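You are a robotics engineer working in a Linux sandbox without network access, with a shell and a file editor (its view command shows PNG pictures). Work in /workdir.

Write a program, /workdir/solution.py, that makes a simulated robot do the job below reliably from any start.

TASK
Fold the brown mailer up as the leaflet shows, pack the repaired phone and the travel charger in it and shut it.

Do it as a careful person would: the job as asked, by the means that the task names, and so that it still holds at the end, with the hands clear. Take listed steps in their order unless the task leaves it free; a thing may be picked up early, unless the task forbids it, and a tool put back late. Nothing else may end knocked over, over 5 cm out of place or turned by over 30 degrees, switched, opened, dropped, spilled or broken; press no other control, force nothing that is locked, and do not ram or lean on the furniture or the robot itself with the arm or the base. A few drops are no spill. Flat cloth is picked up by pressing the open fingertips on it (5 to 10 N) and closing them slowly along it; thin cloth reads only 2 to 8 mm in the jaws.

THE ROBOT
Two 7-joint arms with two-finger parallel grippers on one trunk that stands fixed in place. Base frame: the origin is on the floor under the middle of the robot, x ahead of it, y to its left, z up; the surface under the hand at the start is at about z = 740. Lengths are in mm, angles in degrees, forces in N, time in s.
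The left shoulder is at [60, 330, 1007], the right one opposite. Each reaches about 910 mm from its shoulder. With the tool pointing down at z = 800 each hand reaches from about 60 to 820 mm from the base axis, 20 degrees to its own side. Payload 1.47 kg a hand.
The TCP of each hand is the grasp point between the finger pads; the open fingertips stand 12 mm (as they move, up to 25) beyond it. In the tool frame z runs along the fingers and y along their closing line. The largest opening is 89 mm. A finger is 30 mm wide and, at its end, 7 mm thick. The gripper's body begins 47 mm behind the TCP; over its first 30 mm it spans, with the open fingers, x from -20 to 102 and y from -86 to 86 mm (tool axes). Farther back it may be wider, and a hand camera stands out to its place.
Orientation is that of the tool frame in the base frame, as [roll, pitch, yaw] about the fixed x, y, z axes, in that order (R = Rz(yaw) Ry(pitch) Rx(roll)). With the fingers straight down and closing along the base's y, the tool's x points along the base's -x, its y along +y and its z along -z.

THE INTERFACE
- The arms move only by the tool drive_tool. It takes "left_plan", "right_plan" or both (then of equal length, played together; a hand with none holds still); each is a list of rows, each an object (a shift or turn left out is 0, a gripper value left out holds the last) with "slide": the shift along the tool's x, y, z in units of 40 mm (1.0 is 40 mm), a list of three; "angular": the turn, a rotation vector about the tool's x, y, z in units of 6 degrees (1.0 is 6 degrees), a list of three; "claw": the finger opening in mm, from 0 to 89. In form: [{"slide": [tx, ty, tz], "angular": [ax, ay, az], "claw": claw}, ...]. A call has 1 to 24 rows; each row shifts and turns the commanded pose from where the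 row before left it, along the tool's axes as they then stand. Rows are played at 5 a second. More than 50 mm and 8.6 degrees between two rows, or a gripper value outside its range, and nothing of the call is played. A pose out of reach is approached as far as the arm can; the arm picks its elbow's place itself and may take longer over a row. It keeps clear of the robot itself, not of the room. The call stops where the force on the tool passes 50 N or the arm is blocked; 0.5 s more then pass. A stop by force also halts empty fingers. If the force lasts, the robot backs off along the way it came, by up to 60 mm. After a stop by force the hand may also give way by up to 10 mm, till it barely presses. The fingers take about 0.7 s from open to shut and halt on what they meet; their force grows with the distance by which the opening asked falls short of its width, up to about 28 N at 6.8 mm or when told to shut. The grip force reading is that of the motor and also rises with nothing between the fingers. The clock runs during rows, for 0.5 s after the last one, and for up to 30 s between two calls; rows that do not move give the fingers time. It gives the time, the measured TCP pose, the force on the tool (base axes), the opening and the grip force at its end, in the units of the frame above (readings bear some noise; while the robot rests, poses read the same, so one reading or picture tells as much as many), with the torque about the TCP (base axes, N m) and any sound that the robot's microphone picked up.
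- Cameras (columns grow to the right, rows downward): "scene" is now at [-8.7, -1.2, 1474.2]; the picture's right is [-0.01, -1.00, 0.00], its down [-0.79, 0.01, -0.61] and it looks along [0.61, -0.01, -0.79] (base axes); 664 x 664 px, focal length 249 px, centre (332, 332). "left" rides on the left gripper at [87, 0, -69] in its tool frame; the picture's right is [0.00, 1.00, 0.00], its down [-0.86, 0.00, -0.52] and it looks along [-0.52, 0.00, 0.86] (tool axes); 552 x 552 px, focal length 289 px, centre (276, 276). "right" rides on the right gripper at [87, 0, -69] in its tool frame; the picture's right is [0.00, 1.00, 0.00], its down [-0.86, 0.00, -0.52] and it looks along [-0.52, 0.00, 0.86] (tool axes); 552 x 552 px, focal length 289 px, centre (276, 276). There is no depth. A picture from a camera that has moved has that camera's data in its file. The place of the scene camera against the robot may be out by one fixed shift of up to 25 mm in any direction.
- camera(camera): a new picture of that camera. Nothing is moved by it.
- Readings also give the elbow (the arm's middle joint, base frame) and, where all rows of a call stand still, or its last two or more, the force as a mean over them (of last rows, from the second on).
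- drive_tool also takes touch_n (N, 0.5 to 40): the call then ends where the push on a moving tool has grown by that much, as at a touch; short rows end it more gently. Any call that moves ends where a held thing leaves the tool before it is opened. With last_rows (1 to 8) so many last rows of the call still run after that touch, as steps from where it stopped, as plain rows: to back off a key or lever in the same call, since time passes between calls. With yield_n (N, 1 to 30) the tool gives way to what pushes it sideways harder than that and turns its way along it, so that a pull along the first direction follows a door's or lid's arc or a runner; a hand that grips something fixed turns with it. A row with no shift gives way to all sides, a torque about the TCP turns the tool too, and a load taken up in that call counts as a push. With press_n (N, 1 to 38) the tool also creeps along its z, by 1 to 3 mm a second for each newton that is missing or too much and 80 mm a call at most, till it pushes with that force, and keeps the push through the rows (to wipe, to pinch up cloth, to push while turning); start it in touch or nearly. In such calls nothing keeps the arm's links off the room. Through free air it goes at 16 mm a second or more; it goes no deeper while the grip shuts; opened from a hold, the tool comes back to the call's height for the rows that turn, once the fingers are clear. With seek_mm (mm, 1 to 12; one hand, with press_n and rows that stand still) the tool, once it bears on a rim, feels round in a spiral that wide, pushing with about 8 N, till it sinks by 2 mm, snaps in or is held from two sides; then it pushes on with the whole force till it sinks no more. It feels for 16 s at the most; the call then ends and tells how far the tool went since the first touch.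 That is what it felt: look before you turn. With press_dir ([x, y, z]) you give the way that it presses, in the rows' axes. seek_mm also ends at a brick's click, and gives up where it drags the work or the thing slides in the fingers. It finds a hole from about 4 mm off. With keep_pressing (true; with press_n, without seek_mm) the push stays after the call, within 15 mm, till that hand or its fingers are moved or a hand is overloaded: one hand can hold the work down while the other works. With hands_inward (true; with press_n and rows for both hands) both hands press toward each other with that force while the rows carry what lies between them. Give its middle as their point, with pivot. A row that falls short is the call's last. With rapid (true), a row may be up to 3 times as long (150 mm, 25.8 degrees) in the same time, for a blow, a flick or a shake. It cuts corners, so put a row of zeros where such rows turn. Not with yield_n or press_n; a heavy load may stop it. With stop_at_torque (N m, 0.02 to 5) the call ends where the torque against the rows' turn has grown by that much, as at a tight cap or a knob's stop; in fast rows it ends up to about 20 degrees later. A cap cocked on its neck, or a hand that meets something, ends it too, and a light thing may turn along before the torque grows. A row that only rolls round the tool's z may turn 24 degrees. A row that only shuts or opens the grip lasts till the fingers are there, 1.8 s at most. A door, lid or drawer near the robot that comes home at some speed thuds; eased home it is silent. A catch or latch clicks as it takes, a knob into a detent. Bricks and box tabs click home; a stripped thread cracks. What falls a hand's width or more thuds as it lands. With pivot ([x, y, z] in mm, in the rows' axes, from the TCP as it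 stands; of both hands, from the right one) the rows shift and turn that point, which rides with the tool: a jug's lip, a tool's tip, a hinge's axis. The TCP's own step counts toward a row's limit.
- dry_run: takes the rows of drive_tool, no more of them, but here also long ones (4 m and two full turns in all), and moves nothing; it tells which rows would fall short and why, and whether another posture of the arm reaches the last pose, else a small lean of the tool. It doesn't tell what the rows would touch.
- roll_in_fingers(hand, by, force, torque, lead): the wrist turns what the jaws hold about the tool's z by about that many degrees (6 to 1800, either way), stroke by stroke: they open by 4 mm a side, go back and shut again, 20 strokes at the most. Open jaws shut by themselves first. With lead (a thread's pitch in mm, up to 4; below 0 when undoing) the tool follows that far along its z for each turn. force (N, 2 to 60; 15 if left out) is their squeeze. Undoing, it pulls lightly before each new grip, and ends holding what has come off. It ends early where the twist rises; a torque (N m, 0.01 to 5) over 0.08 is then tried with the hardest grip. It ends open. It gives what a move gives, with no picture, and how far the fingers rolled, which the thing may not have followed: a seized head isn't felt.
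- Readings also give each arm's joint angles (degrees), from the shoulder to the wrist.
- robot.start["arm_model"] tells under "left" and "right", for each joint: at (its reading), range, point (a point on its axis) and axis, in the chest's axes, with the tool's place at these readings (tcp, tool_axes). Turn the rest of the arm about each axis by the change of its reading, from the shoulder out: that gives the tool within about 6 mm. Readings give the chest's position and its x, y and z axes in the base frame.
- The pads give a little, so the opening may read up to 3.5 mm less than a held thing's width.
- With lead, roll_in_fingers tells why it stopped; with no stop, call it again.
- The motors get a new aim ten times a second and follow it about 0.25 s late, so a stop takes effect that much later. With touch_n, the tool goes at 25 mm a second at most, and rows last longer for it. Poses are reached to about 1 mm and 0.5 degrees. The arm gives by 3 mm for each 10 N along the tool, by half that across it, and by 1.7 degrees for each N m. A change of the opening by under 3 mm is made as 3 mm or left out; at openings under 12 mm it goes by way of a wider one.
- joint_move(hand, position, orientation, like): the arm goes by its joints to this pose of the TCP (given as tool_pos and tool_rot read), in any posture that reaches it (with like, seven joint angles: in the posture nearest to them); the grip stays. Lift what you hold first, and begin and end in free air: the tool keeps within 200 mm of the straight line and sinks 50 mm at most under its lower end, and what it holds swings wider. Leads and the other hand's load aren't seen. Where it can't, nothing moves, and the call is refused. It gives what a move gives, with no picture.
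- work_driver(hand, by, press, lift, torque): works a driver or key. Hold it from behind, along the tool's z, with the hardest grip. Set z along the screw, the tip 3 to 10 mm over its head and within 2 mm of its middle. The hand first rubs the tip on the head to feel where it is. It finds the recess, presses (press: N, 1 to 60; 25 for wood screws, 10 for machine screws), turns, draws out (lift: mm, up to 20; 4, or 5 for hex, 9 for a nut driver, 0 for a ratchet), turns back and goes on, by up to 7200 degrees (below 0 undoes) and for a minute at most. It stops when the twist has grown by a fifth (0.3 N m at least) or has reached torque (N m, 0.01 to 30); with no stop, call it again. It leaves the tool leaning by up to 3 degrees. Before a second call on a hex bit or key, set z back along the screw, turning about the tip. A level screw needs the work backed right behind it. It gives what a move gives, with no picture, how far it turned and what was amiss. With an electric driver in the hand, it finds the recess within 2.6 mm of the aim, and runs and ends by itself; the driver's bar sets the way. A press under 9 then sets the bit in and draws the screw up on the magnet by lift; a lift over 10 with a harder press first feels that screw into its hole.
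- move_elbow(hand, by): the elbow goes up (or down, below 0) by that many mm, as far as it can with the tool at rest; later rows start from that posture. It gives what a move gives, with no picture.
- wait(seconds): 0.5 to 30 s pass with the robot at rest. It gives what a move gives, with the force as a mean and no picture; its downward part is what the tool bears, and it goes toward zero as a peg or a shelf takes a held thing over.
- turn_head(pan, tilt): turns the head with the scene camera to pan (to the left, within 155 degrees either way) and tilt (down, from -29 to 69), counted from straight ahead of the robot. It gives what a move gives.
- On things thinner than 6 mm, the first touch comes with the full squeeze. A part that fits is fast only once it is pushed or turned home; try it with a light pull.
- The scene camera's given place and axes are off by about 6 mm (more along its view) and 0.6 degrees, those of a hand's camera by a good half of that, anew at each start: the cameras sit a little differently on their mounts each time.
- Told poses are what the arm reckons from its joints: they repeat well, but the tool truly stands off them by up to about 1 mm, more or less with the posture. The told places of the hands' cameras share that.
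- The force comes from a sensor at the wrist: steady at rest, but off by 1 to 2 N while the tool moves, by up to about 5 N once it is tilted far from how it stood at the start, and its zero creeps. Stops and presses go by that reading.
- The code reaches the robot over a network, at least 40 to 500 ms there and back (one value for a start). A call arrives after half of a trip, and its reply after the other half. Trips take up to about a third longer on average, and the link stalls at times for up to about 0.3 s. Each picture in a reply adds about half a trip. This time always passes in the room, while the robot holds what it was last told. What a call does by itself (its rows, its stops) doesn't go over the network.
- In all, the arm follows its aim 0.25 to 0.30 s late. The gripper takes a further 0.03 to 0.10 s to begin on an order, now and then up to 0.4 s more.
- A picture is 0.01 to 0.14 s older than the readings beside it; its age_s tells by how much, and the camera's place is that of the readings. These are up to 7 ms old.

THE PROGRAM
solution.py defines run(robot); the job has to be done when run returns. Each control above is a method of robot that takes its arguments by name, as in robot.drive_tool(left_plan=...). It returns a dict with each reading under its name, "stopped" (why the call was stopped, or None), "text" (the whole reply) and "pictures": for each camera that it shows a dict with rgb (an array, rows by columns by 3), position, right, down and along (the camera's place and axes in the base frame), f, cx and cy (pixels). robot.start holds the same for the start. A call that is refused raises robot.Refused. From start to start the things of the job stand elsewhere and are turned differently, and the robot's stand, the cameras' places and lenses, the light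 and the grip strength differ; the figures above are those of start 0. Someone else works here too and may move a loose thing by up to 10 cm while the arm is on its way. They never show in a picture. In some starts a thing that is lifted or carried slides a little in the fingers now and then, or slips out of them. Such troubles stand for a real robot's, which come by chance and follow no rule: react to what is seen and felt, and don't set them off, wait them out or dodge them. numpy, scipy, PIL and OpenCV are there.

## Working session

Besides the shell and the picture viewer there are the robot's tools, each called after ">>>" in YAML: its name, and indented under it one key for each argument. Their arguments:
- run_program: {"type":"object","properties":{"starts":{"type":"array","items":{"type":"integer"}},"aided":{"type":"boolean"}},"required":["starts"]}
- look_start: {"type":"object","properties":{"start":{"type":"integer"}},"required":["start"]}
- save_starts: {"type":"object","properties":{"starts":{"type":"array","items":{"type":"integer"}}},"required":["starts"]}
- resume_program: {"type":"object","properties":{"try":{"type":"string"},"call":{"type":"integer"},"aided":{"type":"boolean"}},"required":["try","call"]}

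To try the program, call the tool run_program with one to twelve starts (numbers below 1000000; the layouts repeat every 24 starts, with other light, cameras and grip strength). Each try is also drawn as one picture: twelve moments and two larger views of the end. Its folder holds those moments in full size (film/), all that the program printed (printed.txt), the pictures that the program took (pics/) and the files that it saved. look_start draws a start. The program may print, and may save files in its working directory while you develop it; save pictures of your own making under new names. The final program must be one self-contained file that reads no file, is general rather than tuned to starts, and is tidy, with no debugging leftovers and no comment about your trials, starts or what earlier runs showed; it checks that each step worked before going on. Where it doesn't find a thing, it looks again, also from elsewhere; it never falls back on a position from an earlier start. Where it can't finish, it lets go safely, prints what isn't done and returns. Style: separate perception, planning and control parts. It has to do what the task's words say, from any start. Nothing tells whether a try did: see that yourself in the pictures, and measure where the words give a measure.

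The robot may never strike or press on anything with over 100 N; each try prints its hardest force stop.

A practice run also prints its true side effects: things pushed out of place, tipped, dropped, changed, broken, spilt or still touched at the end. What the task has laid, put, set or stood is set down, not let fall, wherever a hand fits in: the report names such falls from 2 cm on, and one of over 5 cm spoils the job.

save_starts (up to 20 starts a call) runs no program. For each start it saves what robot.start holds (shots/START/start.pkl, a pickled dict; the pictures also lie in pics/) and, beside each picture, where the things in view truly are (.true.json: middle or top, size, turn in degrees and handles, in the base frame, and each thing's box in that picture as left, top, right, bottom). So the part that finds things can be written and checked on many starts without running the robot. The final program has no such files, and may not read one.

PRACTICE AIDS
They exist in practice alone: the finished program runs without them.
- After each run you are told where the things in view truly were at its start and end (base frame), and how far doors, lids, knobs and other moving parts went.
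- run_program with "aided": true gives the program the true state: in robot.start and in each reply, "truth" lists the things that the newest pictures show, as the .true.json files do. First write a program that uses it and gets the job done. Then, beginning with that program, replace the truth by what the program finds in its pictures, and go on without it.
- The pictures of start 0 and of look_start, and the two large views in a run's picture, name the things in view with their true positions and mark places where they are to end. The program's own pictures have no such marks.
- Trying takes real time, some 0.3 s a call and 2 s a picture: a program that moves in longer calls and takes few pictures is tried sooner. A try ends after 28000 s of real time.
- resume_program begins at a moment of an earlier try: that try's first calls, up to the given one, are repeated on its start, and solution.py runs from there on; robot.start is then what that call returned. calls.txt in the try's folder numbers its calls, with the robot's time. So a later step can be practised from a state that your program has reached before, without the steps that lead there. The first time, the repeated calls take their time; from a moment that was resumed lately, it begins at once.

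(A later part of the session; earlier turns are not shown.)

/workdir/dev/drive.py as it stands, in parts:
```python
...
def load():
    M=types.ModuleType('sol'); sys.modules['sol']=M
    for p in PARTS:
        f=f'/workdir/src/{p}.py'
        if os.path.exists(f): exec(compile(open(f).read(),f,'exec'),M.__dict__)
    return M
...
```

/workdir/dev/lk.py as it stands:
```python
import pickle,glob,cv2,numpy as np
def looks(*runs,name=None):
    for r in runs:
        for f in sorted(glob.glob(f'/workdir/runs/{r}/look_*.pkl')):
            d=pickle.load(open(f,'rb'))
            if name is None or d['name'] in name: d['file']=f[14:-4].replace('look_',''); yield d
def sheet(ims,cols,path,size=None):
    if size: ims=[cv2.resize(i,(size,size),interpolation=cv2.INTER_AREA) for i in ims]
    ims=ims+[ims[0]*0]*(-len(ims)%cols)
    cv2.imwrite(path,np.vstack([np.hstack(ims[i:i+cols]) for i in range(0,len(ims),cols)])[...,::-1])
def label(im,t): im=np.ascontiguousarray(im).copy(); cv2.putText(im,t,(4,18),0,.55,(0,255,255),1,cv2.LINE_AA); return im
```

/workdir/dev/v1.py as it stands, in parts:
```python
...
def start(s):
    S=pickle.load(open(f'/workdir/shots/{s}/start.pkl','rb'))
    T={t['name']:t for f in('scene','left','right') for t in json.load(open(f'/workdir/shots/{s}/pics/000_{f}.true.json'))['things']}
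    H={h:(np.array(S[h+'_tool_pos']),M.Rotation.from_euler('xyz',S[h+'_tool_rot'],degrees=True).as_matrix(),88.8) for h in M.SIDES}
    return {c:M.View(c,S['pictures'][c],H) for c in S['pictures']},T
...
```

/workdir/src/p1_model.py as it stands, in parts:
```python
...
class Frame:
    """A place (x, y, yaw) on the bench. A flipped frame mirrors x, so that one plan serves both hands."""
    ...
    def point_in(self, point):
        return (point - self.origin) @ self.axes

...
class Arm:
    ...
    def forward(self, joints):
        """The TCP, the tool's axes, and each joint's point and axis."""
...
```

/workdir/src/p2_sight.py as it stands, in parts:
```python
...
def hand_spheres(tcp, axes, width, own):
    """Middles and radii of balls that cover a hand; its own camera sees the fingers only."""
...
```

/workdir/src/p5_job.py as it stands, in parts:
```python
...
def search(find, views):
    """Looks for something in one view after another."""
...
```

```bash
cd /workdir/runs; grep -h "SEEN\|TROUBLE\|===" 071_start12/log.txt | cut -c1-170 | awk '!/find_thing s/ || NR<12' | head -70; echo; sed -n '/=== roll the right/,$p' 071_start12/log.txt | cut -c1-230 | sed -n '40,72p'
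```

```text
=== find the mailer (resume at 0)
   SEEN 1 find_blank s [642.6  82.7  29.6]  ERR [19.4 -5.4  0.6]  sc0.69 clnan (0.7s)
=== measure the mailer (resume at 4)
   SEEN 2 calibrate s [622.8  79.1  29.4]  ERR [0.4 1.  0.4]  scnan cl0.65 (2.3s)
   SEEN 3 bench_edge s 318.0 scnan clnan (0.0s)
=== find the phone and the charger (resume at 20)
   SEEN 4 find_thing s phone [ 701.1 -264.   353.4] ERR [ 2.1  1.  -1.6] sc0.90 cl0.80 (0.2s)
   SEEN 5 find_thing s charger [715.4 -72.1 339.2] ERR [1.4 0.9 1.2] sc0.97 cl0.62 (0.2s)
=== bring the mailer to the hands (resume at 21)
   SEEN 6 find_thing r phone [ 699.8 -265.9  354.4] ERR [ 0.8 -0.9 -0.6] sc0.88 cl0.90 (0.1s)
   SEEN 7 find_thing r phone [ 699.7 -265.4  354.9] ERR [ 0.7 -0.4 -0.1] sc0.75 cl0.91 (0.1s)
   TROUBLE the fingers missed the phone
   SEEN 10 find_blank s [622.7  79.1  29.5]  ERR [0.3 1.1 0.5]  sc0.83 clnan (0.6s)
=== bring the mailer to the hands (resume at 31)
   SEEN 11 find_thing r phone [ 733.8 -192.9  352.9] ERR [ 0.8 -0.9 -0.1] sc0.91 cl0.91 (0.1s)
   SEEN 12 find_thing r phone [ 733.3 -195.1  353.2] ERR [ 0.3 -3.1  0.2] sc0.76 cl0.80 (0.1s)
   SEEN 15 find_blank s [622.8  79.2  29.6]  ERR [0.4 1.1 0.6]  sc0.83 clnan (0.7s)
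=== bring the mailer to the hands (resume at 45)
   SEEN 16 find_thing r charger [715.3 -73.  337.7] ERR [ 1.3 -0.  -0.3] sc1.00 cl0.86 (0.0s)
   SEEN 17 find_thing r charger [714.9 -72.8 337.7] ERR [ 0.9  0.2 -0.3] sc0.98 cl0.85 (0.0s)
   SEEN 20 find_blank s [622.9  79.2  29.6]  ERR [0.4 1.1 0.6]  sc0.83 clnan (0.6s)
=== bring the mailer to the hands (resume at 59)
   SEEN 23 find_blank s [521.1  66.   26.9]  ERR [ 0.6  0.8 -0.1]  sc0.67 clnan (0.6s)
=== bring the mailer to the hands (resume at 67)
   SEEN 26 find_blank s [483.5  64.1 -25.1]  ERR [ 0.5  0.3 -0.1]  sc0.55 clnan (0.6s)
=== bring the mailer to the hands (resume at 80)
   SEEN 29 find_blank s [473.5  73.8 -43.9]  ERR [-0.9  0.2  0.1]  sc0.53 clnan (0.7s)
=== bring the mailer to the hands (resume at 92)
   SEEN 32 find_blank s [451.1 105.6 -89.1]  ERR [-0.6  0.1 -0.1]  sc0.81 clnan (0.7s)
=== bring the mailer to the hands (resume at 104)
   SEEN 35 find_blank s [480.3  -9.8 -89.8]  ERR [-1.2  0.3  0.2]  sc0.84 clnan (0.7s)
=== bring the mailer to the hands (resume at 116)
   SEEN 38 find_blank s [477.3  -2.4 -89.7]  ERR [-0.6  0.3  0.3]  sc0.84 clnan (0.7s)
=== loosen the back wall (resume at 128)
   SEEN 39 follow_mailer r [478.6  -2.9 -89.7]  ERR [-1.1  0.6  0.3]  scnan cl0.68 (0.3s)
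=== loosen the back wall (resume at 159)
   TROUBLE the left hand was stopped: left hand out of reach, approached as far as the arm can: row 1 (row 1: the arm is stretched; short by 25.0 mm and 0.0 degrees)
   SEEN 40 follow_mailer r [473.3  -0.9 -89.9] B=19 ERR [-0.1  1.3  0.1]  scnan cl0.65 (1.6s)
=== raise the back wall (resume at 175)
   SEEN 41 follow_mailer r [471.2   1.9 -90. ] B=51 ERR [-0.9  1.2  0. ]  scnan cl0.69 (1.8s)
   SEEN 42 follow_mailer r [471.    1.3 -89.9] B=79 ERR [-0.3  1.   0.1]  scnan cl0.79 (1.7s)
=== loosen the front wall (resume at 212)
   SEEN 43 follow_mailer r [467.9   1.2 -89.2]  ERR [-0.2  0.9 -0.2]  scnan cl0.75 (0.3s)
   SEEN 44 follow_mailer r [468.6   1.6 -88.6] F=45 ERR [-0.5  1.6  0.4] RW-30 scnan cl0.68 (1.6s)
=== raise the front wall (resume at 245)
   SEEN 45 follow_mailer r [468.7   1.8 -88.7] F=84 ERR [-0.7  1.7  0.3] RW-30 scnan cl0.68 (1.6s)
=== fold the right ears in (resume at 258)
   SEEN 46 follow_mailer r [463.1   3.7 -88.9]  ERR [0.3 1.1 0.1] B+4 RW-30 scnan cl0.68 (0.3s)
   SEEN 47 follow_mailer r [463.    4.8 -88.8] RBE=84 RFE=85 F=77 B=71 ERR [-0.8  1.1  0.2] RW-30 scnan cl0.74 (4.0s)
=== fold the left ears in (resume at 292)
   SEEN 48 follow_mailer l [458.5   7.9 -88.6]  ERR [-0.9 -0.5  0.4] RW-30 scnan cl0.79 (0.3s)
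   SEEN 49 follow_mailer l [458.5   8.  -88.6] LBE=84 LFE=85 F=76 B=74 ERR [-1.  -0.5  0.4] RW-30 scnan cl0.77 (3.9s)
=== set the front wall upright (resume at 327)
   SEEN 50 follow_mailer l [462.9   8.3 -91.3] F=84 ERR [-1.3 -0.1 -0.3] RW-30 scnan cl0.73 (1.8s)
=== roll the right wall in (resume at 340)
   SEEN 51 follow_mailer r [460.1   4.6 -91.3] B=86 ERR [-0.6  1.1 -0.3] RW-30 scnan cl0.69 (1.8s)
   SEEN 52 follow_mailer r [460.8   4.  -91.2]  ERR [-1.   0.8 -0.2] RW-83 scnan cl0.68 (0.4s)
=== roll the left wall in (resume at 386)
   TROUBLE the right fingers met the edge of the card
   SEEN 53 follow_mailer l [462.9   5.4 -90.3]  ERR [-1.4 -0.1 -0.3] RW-82 scnan cl0.75 (0.4s)
=== roll the left wall in (resume at 401)
   TROUBLE the right fingers met the edge of the card
   SEEN 54 follow_mailer l [464.2   4.4 -89.3]  ERR [-1.4  0.2 -0.3] RW-80 scnan cl0.75 (0.3s)
=== roll the left wall in (resume at 411)
   TROUBLE the right fingers met the edge of the card
   SEEN 55 follow_mailer l [466.4   3.2 -88. ]  ERR [-1.2  0.5 -0. ] RW-79 scnan cl0.75 (0.3s)

378 t892 look:54 drive r[96.5 -9.8  6.2] w10 F[-3.5  1.  -0.4] [lF[-1 -1 11]] LW=0 RW=114 box=(2,-0,0) 
379 t893 look:54 drive r[96.6 -9.6  5.8] w10 F[ 0.8 -0.3  1.3] [lF[-1 -1 11]] RW=115 
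380 t894 look:54 drive r[97.  -9.9  5.3] w36 F[ 1.2 -0.3  0. ] [lF[-1 -1 11]] RI=99 RW=113 tilt=2 
381 t897 look:54 drive r[259.9 -24.7 149.6] w36 F[ 0.1 -0.  -0.2] [lF[-1  0 11]] B=87 RW=83 
382 t898 view_from:41 drive r[264.7  -6.1 161.7] w88 F[ 0.2  0.  -0.3] [lF[-1  0 11]]  
383 t899 view_from:41 joint r[260.1 -10.2 160.1] w88 F[ 0.2  0.  -0.2] q[ -94   54  106  138  -42   63 -139] [lF[-1  0 11]]  
384 t901 view_from:42 drive r[119.1 -39.9 189.7] w88 F[-0.3 -0.4  0.1] [lF[-1  0 11]]  
385 t901 view:37 camer [lF[-1  0 11]]  
386 t903 view_from:44 drive r[260.6 -10.3 190.4] w88 F[ 0.1 -0.5 -0.3] [lF[ 0 -1 11]]  
   SEEN 52 follow_mailer r [460.8   4.  -91.2]  ERR [-1.   0.8 -0.2] RW-83 scnan cl0.68 (0.4s)
=== roll the left wall in (resume at 386)
387 t904 roll_side:371 drive l[73.2 59.9 84.4] w3 F[-1.  -1.   2.8] L=1 box=(0,-1,0) tilt=1 
388 t905 roll_side:371 drive l[74.4 60.5 84.4] w3 F[-0.4  0.   0.6] box=(-1,0,0) tilt=0 
389 t906 roll_side:371 drive l[73.5 60.4 85. ] w29 F[-0.3 -0.2  0.3] box=(-1,1,0) 
390 t909 roll_side:371 drive l[259.4  19.7 150.6] w29 F[-0.2 -0.   0.3]  
391 t910 hold_wall:66 drive r[256.4 -11.  179. ] w44 F[ 0.1 -0.2  0. ]  
392 t911 hold_wall:66 joint r[260.7 -10.  160.3] w44 F[-0.3  0.2  0.2] q[ -90   41  110  134  -41   69 -136]  
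393 t913 hold_wall:66 drive r[94.4 -9.5 70.7] w44 F[ 0.2 -0.4 -0.2]  
394 t915 hold_wall:66 drive r[94.5 -7.9 52.8] w44 F[ 0.6 -0.2  1.3] RW=82 box=(-0,2,1) tilt=1 touch
   TROUBLE the right fingers met the edge of the card
395 t916 free_hands:71 drive r[94.3 -9.  58.4] w70 F[ 0.4 -0.1  1. ] tilt=0 
396 t919 free_hands:71 drive r[261.  -23.2 149.8] w70 F[ 0.1  0.1 -0.1]  
397 t920 view_from:41 drive l[268.4  26.9 151.5] w89 F[-0.3 -0.1  0.1]  
398 t922 view_from:41 joint l[259.7  -9.4 159.7] w89 F[ 0.6  1.4 -0.2] q[ -92   53  104  135  -42   64 -144]  
399 t924 view_from:42 drive l[119.6 -40.9 189.3] w89 F[ 0.3  0.2 -0.2]  
400 t924 view:37 camer  
401 t926 view_from:44 drive l[260.9 -11.  189.8] w89 F[ 0.3 -0.   0.1]  
   SEEN 53 follow_mailer l [462.9   5.4 -90.3]  ERR [-1.4 -0.1 -0.3] RW-82 scnan cl0.75 (0.4s)
=== roll the left wall in (resume at 401)
402 t927 hold_wall:66 drive r[265.7 -11.6 144.7] w44 F[-0.3 -0.  -0.1] box=(1,0,0) 
403 t928 hold_wall:66 joint r[260.3  -9.8 160.4] w44 F[0.2 0.2 0. ] q[ -89   40  109  133  -41   68 -136]  
404 t930 hold_wall:66 drive r[ 94.3 -10.8  71.1] w44 F[-0.1  0.1 -0.1] B=88 
405 t932 hold_wall:66 drive r[94.8 -9.9 53.3] w44 F[ 0.4 -0.6  1.4] RW=81 box=(2,1,1) touch
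```

```bash
cd /workdir/runs; sed -n '20,62p' 071_start17/log.txt | cut -c1-200
```

```text
17 t38 view:37 camer  
18 t40 calibrate:88 joint l[ 60.3 110.2 199.5] w89 F[-0.2  0.2 -0.4] q[-46  22  56 103  -9  63  42]  
19 t40 view:37 camer  
20 t43 calibrate:90 joint l[390.1 -90.2 220.1] w89 F[-0.   0.1  0.4] q[-126   57  130  143  -40   84   27]  
   SEEN 2 calibrate s [630.  374.5  51.1]  ERR [-1.   0.5  0.1]  scnan cl0.75 (2.1s)
   SEEN 3 bench_edge s 322.0 scnan clnan (0.0s)
=== find the phone and the charger (resume at 20)
21 t43 view:37 camer box=(1,-0,-0) 
   SEEN 4 find_thing s phone [669.1  -1.9 290.1] ERR [1.1 1.1 1.1] sc0.93 cl0.79 (0.2s)
   SEEN 5 find_thing s charger [ 793.7 -141.   356.2] ERR [2.7 2.  0.2] sc0.99 cl0.62 (0.2s)
=== bring the mailer to the hands (resume at 21)
22 t50 take:175 joint r[668.9  -1.6 144.6] w89 F[-0.6  0.  -0.4] q[ 13  57  35  49 -29  81  19]  
23 t50 view:37 camer  
   SEEN 6 find_thing r phone [671.3  -0.8 288.9] ERR [ 3.3  2.2 -0.1] sc0.93 cl0.88 (0.1s)
24 t52 close_in:164 drive r[670.8  -1.8  52.1] w69 F[ 0.3 -0.2  0. ]  
25 t52 view:37 camer  
   SEEN 7 find_thing r phone [667.6  -1.8 288.8] ERR [-0.4  1.2 -0.2] sc0.94 cl0.93 (0.1s)
26 t55 close_in:164 drive r[668.8  -1.8   9.1] w69 F[0.2 0.2 0.7]  
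27 t56 take:179 drive r[668.6  -1.8   4.9] w49 F[-0.2 -0.2  1.2] phone=(668,-2,8,-71,t0) 
28 t60 carry:204 drive r[ 655.1 -209.5   34.8] w49 F[-0.1  0.  -0.6] phone=(654,-210,38,-90,t0) 
29 t60 carry:208 drive r[ 654.6 -209.5   23.4] w49 F[ 0.   0.1 -0.6] phone=(653,-210,27,-90,t0) 
30 t62 carry:208 drive r[ 655.4 -209.3    4.6] w49 F[-0.2  0.   1.1] phone=(654,-210,8,-90,t0) touch
31 t64 carry:210 drive r[ 655.4 -210.4    8.1] w65 F[0.  0.  0.8]  
32 t65 carry:212 drive r[ 656.  -209.3  158.1] w65 F[0.  0.  0.3]  
33 t68 take_overview:49 joint r[389.7 -90.5 212.1] w65 F[-0.1  0.1  1.3] q[-139   40  137  141  -27   72   14]  
34 t68 view:37 camer  
   SEEN 8 find_thing s phone [ 656.1 -208.2  270.5] ERR [2.1 1.8 0.5] sc0.92 cl0.79 (0.2s)
   SEEN 9 find_thing s charger [ 793.7 -141.   356.2] ERR [2.7 2.  0.2] sc0.99 cl0.62 (0.2s)
   SEEN 10 find_blank s [629.9 374.6  51.2]  ERR [-1.   0.6  0.2]  sc0.73 clnan (0.6s)
=== bring the mailer to the hands (resume at 34)
35 t74 take:175 drive r[ 383.8 -389.9  219.8] w89 F[ 0.   0.  -0.1] box=(1,-1,-0) 
36 t78 take:175 joint r[ 750.8 -138.   141.2] w89 F[-0.6  0.3 -1.3] q[  -9   48   40   75  -44   54 -136]  
37 t78 view:37 camer  
   SEEN 11 find_thing r charger [ 790.8 -142.1  355.7] ERR [-0.2  0.9 -0.3] sc0.98 cl0.82 (0.0s)
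38 t80 close_in:164 drive r[ 774.8 -140.6   55.6] w72 F[ 0.2 -0.2  0.2]  
39 t80 view:37 camer  
   SEEN 12 find_thing r charger None sc0.56 clnan (0.0s)
   TROUBLE the charger is not to be seen
40 t84 free_hands:71 drive r[261.5  20.8 150.6] w72 F[0.4 0.4 0.2]  
41 t89 take_overview:49 joint r[389.7 -89.7 214. ] w72 F[0.5 0.2 0.5] q[-139   39  137  141  -27   72   14]  
42 t89 view:37 camer  
   SEEN 13 find_thing s phone [ 656.2 -208.2  270.6] ERR [2.2 1.8 0.6] sc0.93 cl0.79 (0.2s)
   SEEN 14 find_thing s charger [ 793.7 -141.   356.2] ERR [2.7 2.  0.2] sc0.99 cl0.62 (0.2s)
```

```bash
cd /workdir/runs; sed -n '/^14[89] /,/^16[2] /p' 071_start12/log.txt | cut -c1-200; echo; grep -n "RW=" 071_start12/log.txt | cut -c1-220 | head -14; sed -n '/=== loosen the front/,/=== raise the front/p' 071_start12/log.txt | cut -c1-200 | head -24
cd ../dev; python - <<'E'
from lk import *
L=list(looks('071_start17')); L2=list(looks('071_start12'))
sheet([np.array(d['views'][0]['picture']['rgb']) for d in (L[10],L[11],L2[43])],3,'a.png')
E
```

```text
148 t324 lift_front_edge:254 drive r[ 30.  -92.2   2.7] w52 F[ 1.7 -8.2  4.1] [lF[ 2  5 35]]  
149 t325 lift_front_edge:254 drive r[ 30.  -91.9   2.8] w52 F[-0.8 -9.5  3.9] [lF[ 3  5 35]]  
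150 t330 lift_front_edge:260 drive r[ 30.7 -22.  141.8] w52 F[ 1.9 -8.4  7.9] [lF[ 2  6 35]] F=9 B=50 LO=2 RO=2 box=(1,19,-0) tilt=50 
151 t331 lift_front_edge:260 drive r[ 30.5 -15.7 146.3] w52 F[ 3.4 -8.   8.6] [lF[ 2  6 35]] B=52 box=(1,21,-0) tilt=53 
152 t333 lift_front_edge:261 wait [lF[ 2  6 35]]  
153 t334 lift_front_edge:263 drive r[ 31.5 -65.3 160.6] w50 F[-0.1 -0.5  0. ] [lF[ 3  5 35]] F=1 B=17 box=(1,1,-0) tilt=17 
154 t338 level_base:277 drive r[259.8 -50.9 159.9] w50 F[-0.  -0.6 -0.2] [lF[ 3  5 35]]  
155 t339 hold_down:60 drive l[24.2 83.8  8.1] w90 F[-2.1  3.8  8.3] B=18 box=(-1,-3,-0) tilt=18 
156 t340 hold_down:60 drive l[23.6 83.6  8.3] w90 F[-0.3  0.3  5.7]  
157 t341 hold_down:60 drive l[24.4 82.3  8.7] w89 F[-0.6  1.1  2.7] box=(-1,-4,-0) 
158 t343 hold_down:60 drive l[25.  81.  11.7] w89 F[-0.1 -0.1  0.1] LO=1 RO=1 box=(-2,-4,-0) 
159 t344 hold_down:60 drive l[ 23.7 117.2 138.1] w89 F[0.  0.  0.2]  left hand out of reach, approached as far as the arm can: row 4 (row 4: the arm is stretched; short by 11.0 mm and 0.0 degrees)
=== loosen the back wall (resume at 159)
160 t345 hold_down:60 drive l[ 23.9 116.8 139.6] w89 F[ 0.2 -0.2  0.1]  left hand out of reach, approached as far as the arm can: row 1 (row 1: the arm is stretched; short by 25.0 mm and 0.0 degrees)
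   TROUBLE the left hand was stopped: left hand out of reach, approached as far as the arm can: row 1 (row 1: the arm is stretched; short by 25.0 mm and 0.0 degrees)
161 t346 free_hands:71 drive l[ 24.  117.  141.1] w89 F[ 0.  -0.2  0.1]  left hand out of reach, approached as far as the arm can: row 1 (row 1: the arm is stretched; short by 25.0 mm and 0.0 degrees)
162 t349 hold_down:60 drive l[261.1  20.8 150.3] w89 F[-0.1 -0.   0.3]  

236:179 t387 raise_back:290 drive r[ 62.6   7.1 182.6] w0 F[0.5 0.5 1.1] [lF[ 1  0 19]] B=103 L=9 T=2 RW=1 
304:243 t526 view_from:42 drive r[119.7 -38.5 190.2] w89 F[ 0.2 -0.   0.5] [lF[ 1  7 32]] RW=30 
442:368 t875 roll_side:384 drive r[100.1  -9.9 106.6] w0 F[ 7.2 -3.2  2. ] [lF[ 2  2 13]] B=86 L=4 LW=-1 RFE=90 RBE=90 RO=90 RT=5 RI=3 RW=93 box=(1,2,1) tilt=2 
443:369 t880 roll_side:385 drive r[84.2 -9.6 31.6] w43 F[ 0.3 -0.2  3. ] [lF[ 3  1 12]] LW=0 RT=92 RI=47 RW=131 box=(-1,1,0) tilt=0 
444:370 t883 roll_side:387 drive r[94.8 -9.7 14.8] w12 F[-2.1  0.1  2.7] [lF[ 1  1 11]] F=85 RT=70 RI=108 RW=113 box=(1,1,0) 
445:371 t884 roll_side:390 drive r[95.4 -9.9 14.3] w11 F[-4.2  0.4  1.8] [lF[ 0  1 11]] L=3 RT=71 RI=109 RW=104 
446:372 t885 roll_side:390 drive r[ 95.2 -10.   14.1] w14 F[-6.2  0.7  0.9] [lF[-2  1 11]] LW=-1 RW=97 box=(3,1,1) 
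447:373 t887 roll_side:390 drive r[ 97.4 -10.1  13.8] w10 F[ 1.4 -1.1 -0.2] [lF[-1  1 10]] L=4 RT=79 RI=101 RW=111 box=(3,-0,1) 
449:375 t889 roll_side:393 drive r[97.1 -9.9 12.4] w10 F[ 3.5 -2.   6.8] [lF[-1  1 10]] RW=112 box=(2,1,1) 
450:376 t890 roll_side:393 drive r[97.2 -8.6  8.9] w10 F[ 4.  -1.8  6.9] [lF[-1  1 10]] RT=80 RI=100 RW=113 
451:377 t891 roll_side:393 drive r[97.1 -8.   5.6] w10 F[ 4.4 -0.6  7.4] [lF[-1  0 11]] F=88 L=3 RW=116 heard: click, click
452:378 t892 look:54 drive r[96.5 -9.8  6.2] w10 F[-3.5  1.  -0.4] [lF[-1 -1 11]] LW=0 RW=114 box=(2,-0,0) 
453:379 t893 look:54 drive r[96.6 -9.6  5.8] w10 F[ 0.8 -0.3  1.3] [lF[-1 -1 11]] RW=115 
454:380 t894 look:54 drive r[97.  -9.9  5.3] w36 F[ 1.2 -0.3  0. ] [lF[-1 -1 11]] RI=99 RW=113 tilt=2 
=== loosen the front wall (resume at 212)
213 t469 hold_down:60 drive l[193.5  -3.3   7.6] w89 F[0.2 0.9 2.1] box=(0,-4,1) 
214 t470 hold_down:60 drive l[193.   -3.5   7.6] w89 F[-0.4 -0.4  0.4]  
215 t471 hold_down:60 drive l[193.   -4.3  13.7] w89 F[ 0.  -0.4 -0.1]  
216 t473 hold_down:60 drive l[259.9  -5.7 149.4] w89 F[ 0.  -0.2 -0.6]  
217 t478 hold_down:61 joint l[259.7 -10.2 160.2] w89 F[ 0.7 -0.4  0. ] q[ -87   39  105  132  -42   66 -138]  
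218 t481 hold_down:61 drive l[50.1 12.5 12. ] w89 F[-0.1  0.5  0.3]  
219 t482 hold_down:61 drive l[50.6 12.3  3. ] w89 F[ 0.3 -0.4  0.2] B=79 touch
220 t484 hold_down:61 drive l[49.4 12.3  2.2] w90 F[ 7.  -3.4 30.8]  
221 t485 hold_down:61 drive l[50.1 12.5  2.4] w90 F[ 1.8  4.7 30.8]  
222 t486 hold_down:61 drive l[50.6 12.5  2.3] w90 F[ 1.5  5.9 32. ]  
223 t486 hold_down:61 drive l[50.6 12.5  2.3] w90 F[-0.7  7.7 32.4]  
224 t488 hold_down:61 drive l[50.6 12.5  2.3] w90 F[-0.   7.  34.5]  
225 t490 view_from:41 joint r[260.   -9.4 160.3] w89 F[0.  0.3 0.2] q[ -90   53  103  134  -42   64 -142] [lF[ 0  7 35]]  
226 t491 view_from:42 drive r[119.9 -40.1 189.8] w89 F[ 0.   0.1 -0.2] [lF[-1  7 34]]  
227 t491 view:37 camer [lF[-1  7 34]]  
228 t493 view_from:44 drive r[260.2 -10.5 189.7] w89 F[-0.  -0.4 -0.1] [lF[ 1  6 35]]  
   SEEN 43 follow_mailer r [467.9   1.2 -89.2]  ERR [-0.2  0.9 -0.2]  scnan cl0.75 (0.3s)
229 t494 lift_front_edge:251 drive r[257.  -10.9 179.6] w50 F[ 0.1 -0.2  0. ] [lF[ 0  7 35]] box=(0,-1,0) 
230 t500 lift_front_edge:251 joint r[259.9  15.4 163.2] w50 F[ 0.   0.1 -0.1] q[  8  -8   2 135  -1  48  99] [lF[ 1  7 35]]  
231 t503 lift_front_edge:252 drive r[ 44.3 -99.9  11.6] w50 F[ 0.1 -0.3  0.3] [lF[ 1  6 36]]  
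232 t504 lift_front_edge:252 drive r[ 45.  -99.1   3.2] w50 F[0.1 0.2 0.3] [lF[ 1  6 35]]  touch
233 t506 lift_front_edge:253 drive r[ 45.  -92.6   2.7] w51 F[ 0.4 -5.4  4. ] [lF[ 1  7 35]] F=0 
234 t507 lift_front_edge:254 drive r[ 45.3 -91.8   3. ] w52 F[ -0.7 -10.1   4.7] [lF[ 1  7 35]]  
```

View /workdir/dev/a.png

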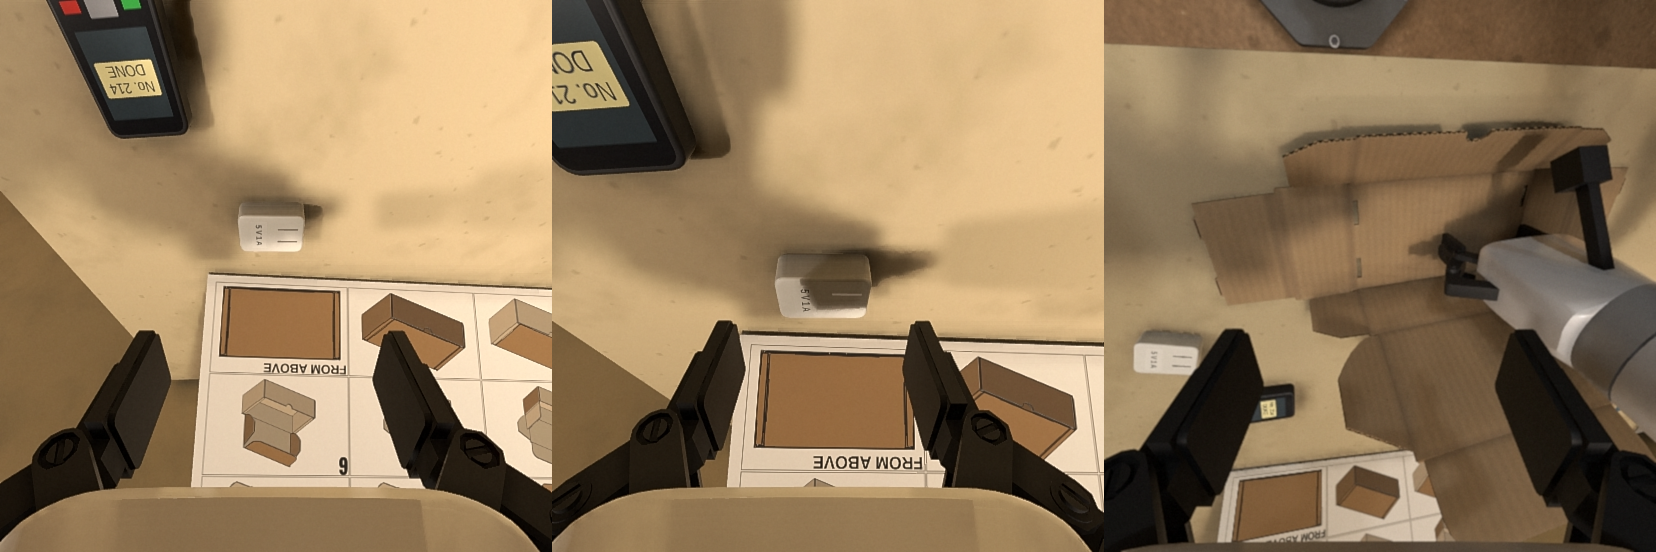

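```bash
cd /workdir/dev; sed -n '/^23[5-9] \|^24[0-3] /p' ../runs/071_start12/log.txt | cut -c1-190; cat > v11.py <<'E'
import drive,pickle,re,sys,numpy as np
M=drive.load(); S=pickle.load(open('/workdir/shots/12/start.pkl','rb'))
arms={h[0]:M.Arm(S,h) for h in M.SIDES}; last={}; F=None
for l in open(f'/workdir/runs/{sys.argv[1]}/log.txt'):
    m=re.search(r'^(\d+) t\d+ (\S+) joint ([lr])\[.*?q\[([^\]]*)\]',l)
    if not m: continue
    h=m[3]; q=np.array(m[4].split(),float); F=M.Frame((float(sys.argv[2]),0,-90),flipped=h=='l')
    if h in last and int(m[1])>int(sys.argv[3]):
        B=[]; P=[]
        for t in np.linspace(0,1,21):
            tcp,ax,pts,_=arms[h].forward(last[h]+(q-last[h])*t); b=M.hand_spheres(tcp,ax,60,False); c=F.point_in(b[:,:3]); k=(c[:,0]-b[:,3]).argmin(); B.append(np.r_[c[k,0]-b[k,3],c[k,1:]]); P.append(F.point_in(tcp))
        B=np.array(B); P=np.array(P)
        if np.abs(q-last[h]).max()>30: print(m[1],m[2],h,'dq',(q-last[h]).astype(int),'innermost',B[B[:,0].argmin()].round(),'tcp x',P[:,0].min().round(),'z',P[:,2].min().round())
    last[h]=q
E
python v11.py 071_start12 468 128
```

```text
235 t508 lift_front_edge:254 drive r[ 45.3 -91.8   2.9] w52 F[ 0.1 -9.8  2.8] [lF[ 1  7 34]]  
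236 t508 lift_front_edge:254 drive r[ 45.3 -91.5   2.8] w53 F[  0.2 -12.7   3.8] [lF[ 1  7 34]]  
237 t512 lift_front_edge:260 drive r[ 45.6 -34.4  57.7] w50 F[ 1.2 -3.8  4.9] [lF[ 1  7 34]] F=88 
238 t514 lift_front_edge:261 wait [lF[ 1  7 35]]  
239 t515 lift_front_edge:263 drive r[ 44.9 -74.5 132.5] w50 F[-0.2 -0.1 -0.3] [lF[ 1  7 35]] F=46 
240 t518 look:54 drive r[261.4 -52.1 212.2] w50 F[-0.  -0.1 -0.1] [lF[ 1  7 34]]  
241 t519 view_from:41 drive r[261.5 -51.9 223. ] w89 F[-0.  -0.2 -0.3] [lF[ 1  7 33]]  
242 t525 view_from:41 joint r[259.9 -10.3 160.3] w89 F[-0.3  0.  -0.3] q[ -90   52  103  134  -42   64 -143] [lF[ 2  7 33]] B=76 
243 t526 view_from:42 drive r[119.7 -38.5 190.2] w89 F[ 0.2 -0.   0.5] [lF[ 1  7 32]] RW=30 
130 hold_down:61 l dq [ 98 -19 -82 -32  17  11   6] innermost [195.  23. 214.] tcp x 255.0 z 159.0
139 view_from:41 r dq [  50   13  -35   -8  -15   -8 -157] innermost [214.   6. 205.] tcp x 263.0 z 169.0
144 lift_front_edge:251 r dq [ 95 -60 -99   1  41 -16 242] innermost [132. -42. 109.] tcp x 235.0 z 30.0
163 hold_down:61 l dq [ -73    6   71   37  -29  -41 -160] innermost [153.  15. 221.] tcp x 255.0 z 148.0
172 view_from:41 r dq [ -95   60   99   -1  -41   16 -242] innermost [132. -42. 109.] tcp x 235.0 z 30.0
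177 raise_back:288 r dq [ -4 -12 -22  -3  62  -3   9] innermost [211. -24. 159.] tcp x 260.0 z 156.0
187 hold_down:61 l dq [ 112  -35 -124  -10   65   12  214] innermost [153. -56. 151.] tcp x 256.0 z 61.0
196 view_from:41 r dq [  3  12  23   4 -62   3  -8] innermost [210. -27. 159.] tcp x 259.0 z 156.0
201 raise_back:297 r dq [  5 -33 -33  -4  79   4   7] innermost [209. -48. 139.] tcp x 257.0 z 139.0
209 view_from:41 r dq [ -5  33  33   4 -79  -4  -7] innermost [209. -48. 139.] tcp x 257.0 z 139.0
217 hold_down:61 l dq [ -85   47  103   -4  -68   12 -212] innermost [140. -60. 150.] tcp x 250.0 z 63.0
230 lift_front_edge:251 r dq [  98  -61 -101    1   41  -16  241] innermost [129. -49. 106.] tcp x 233.0 z 28.0
242 view_from:41 r dq [ -98   60  101   -1  -41   16 -242] innermost [131. -49. 108.] tcp x 236.0 z 30.0
247 push_front:314 r dq [  97  -69 -101   12   48  -25  227] innermost [129. -73. 104.] tcp x 231.0 z 25.0
255 view_from:41 r dq [ -96   70  101  -13  -48   25 -227] innermost [124. -70. 106.] tcp x 225.0 z 25.0
265 hold_down:61 l dq [  86  -50 -105    6   66  -10  214] innermost [145. -65. 144.] tcp x 254.0 z 62.0
278 fold_ears:337 r dq [ 59 -52 -88   0  90   8 275] innermost [155. -55. 180.] tcp x 243.0 z 66.0
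289 view_from:41 r dq [ -60   53   89    1  -90   -8 -274] innermost [153. -59. 180.] tcp x 240.0 z 65.0
299 hold_down:61 r dq [  87  -63 -102    2   67   -8  216] innermost [138. -61. 122.] tcp x 231.0 z 37.0
308 view_from:41 l dq [ -94   65  106   -1  -66    8 -216] innermost [147. -86. 133.] tcp x 243.0 z 31.0
313 fold_ears:337 l dq [ 66 -57 -95  -1  91   8 271] innermost [164. -71. 170.] tcp x 253.0 z 59.0
324 view_from:41 l dq [ -67   57   96    2  -91   -8 -272] innermost [163. -77. 171.] tcp x 252.0 z 59.0
329 push_front:314 l dq [ 102  -75 -105   11   48  -22  227] innermost [ 137. -107.  117.] tcp x 237.0 z 19.0
337 view_from:41 l dq [-102   75  105  -11  -48   22 -227] innermost [ 137. -107.  117.] tcp x 237.0 z 19.0
347 hold_for_rolling:362 l dq [ 11   8 -40 -18  67   5  34] innermost [213. -26. 168.] tcp x 258.0 z 162.0
355 view_from:41 r dq [ -90   63  104    1  -67    7 -213] innermost [138. -82. 139.] tcp x 231.0 z 33.0
398 view_from:41 l dq [ -7  -9  37  15 -67  -5 -37] innermost [213. -18. 163.] tcp x 259.0 z 157.0
```

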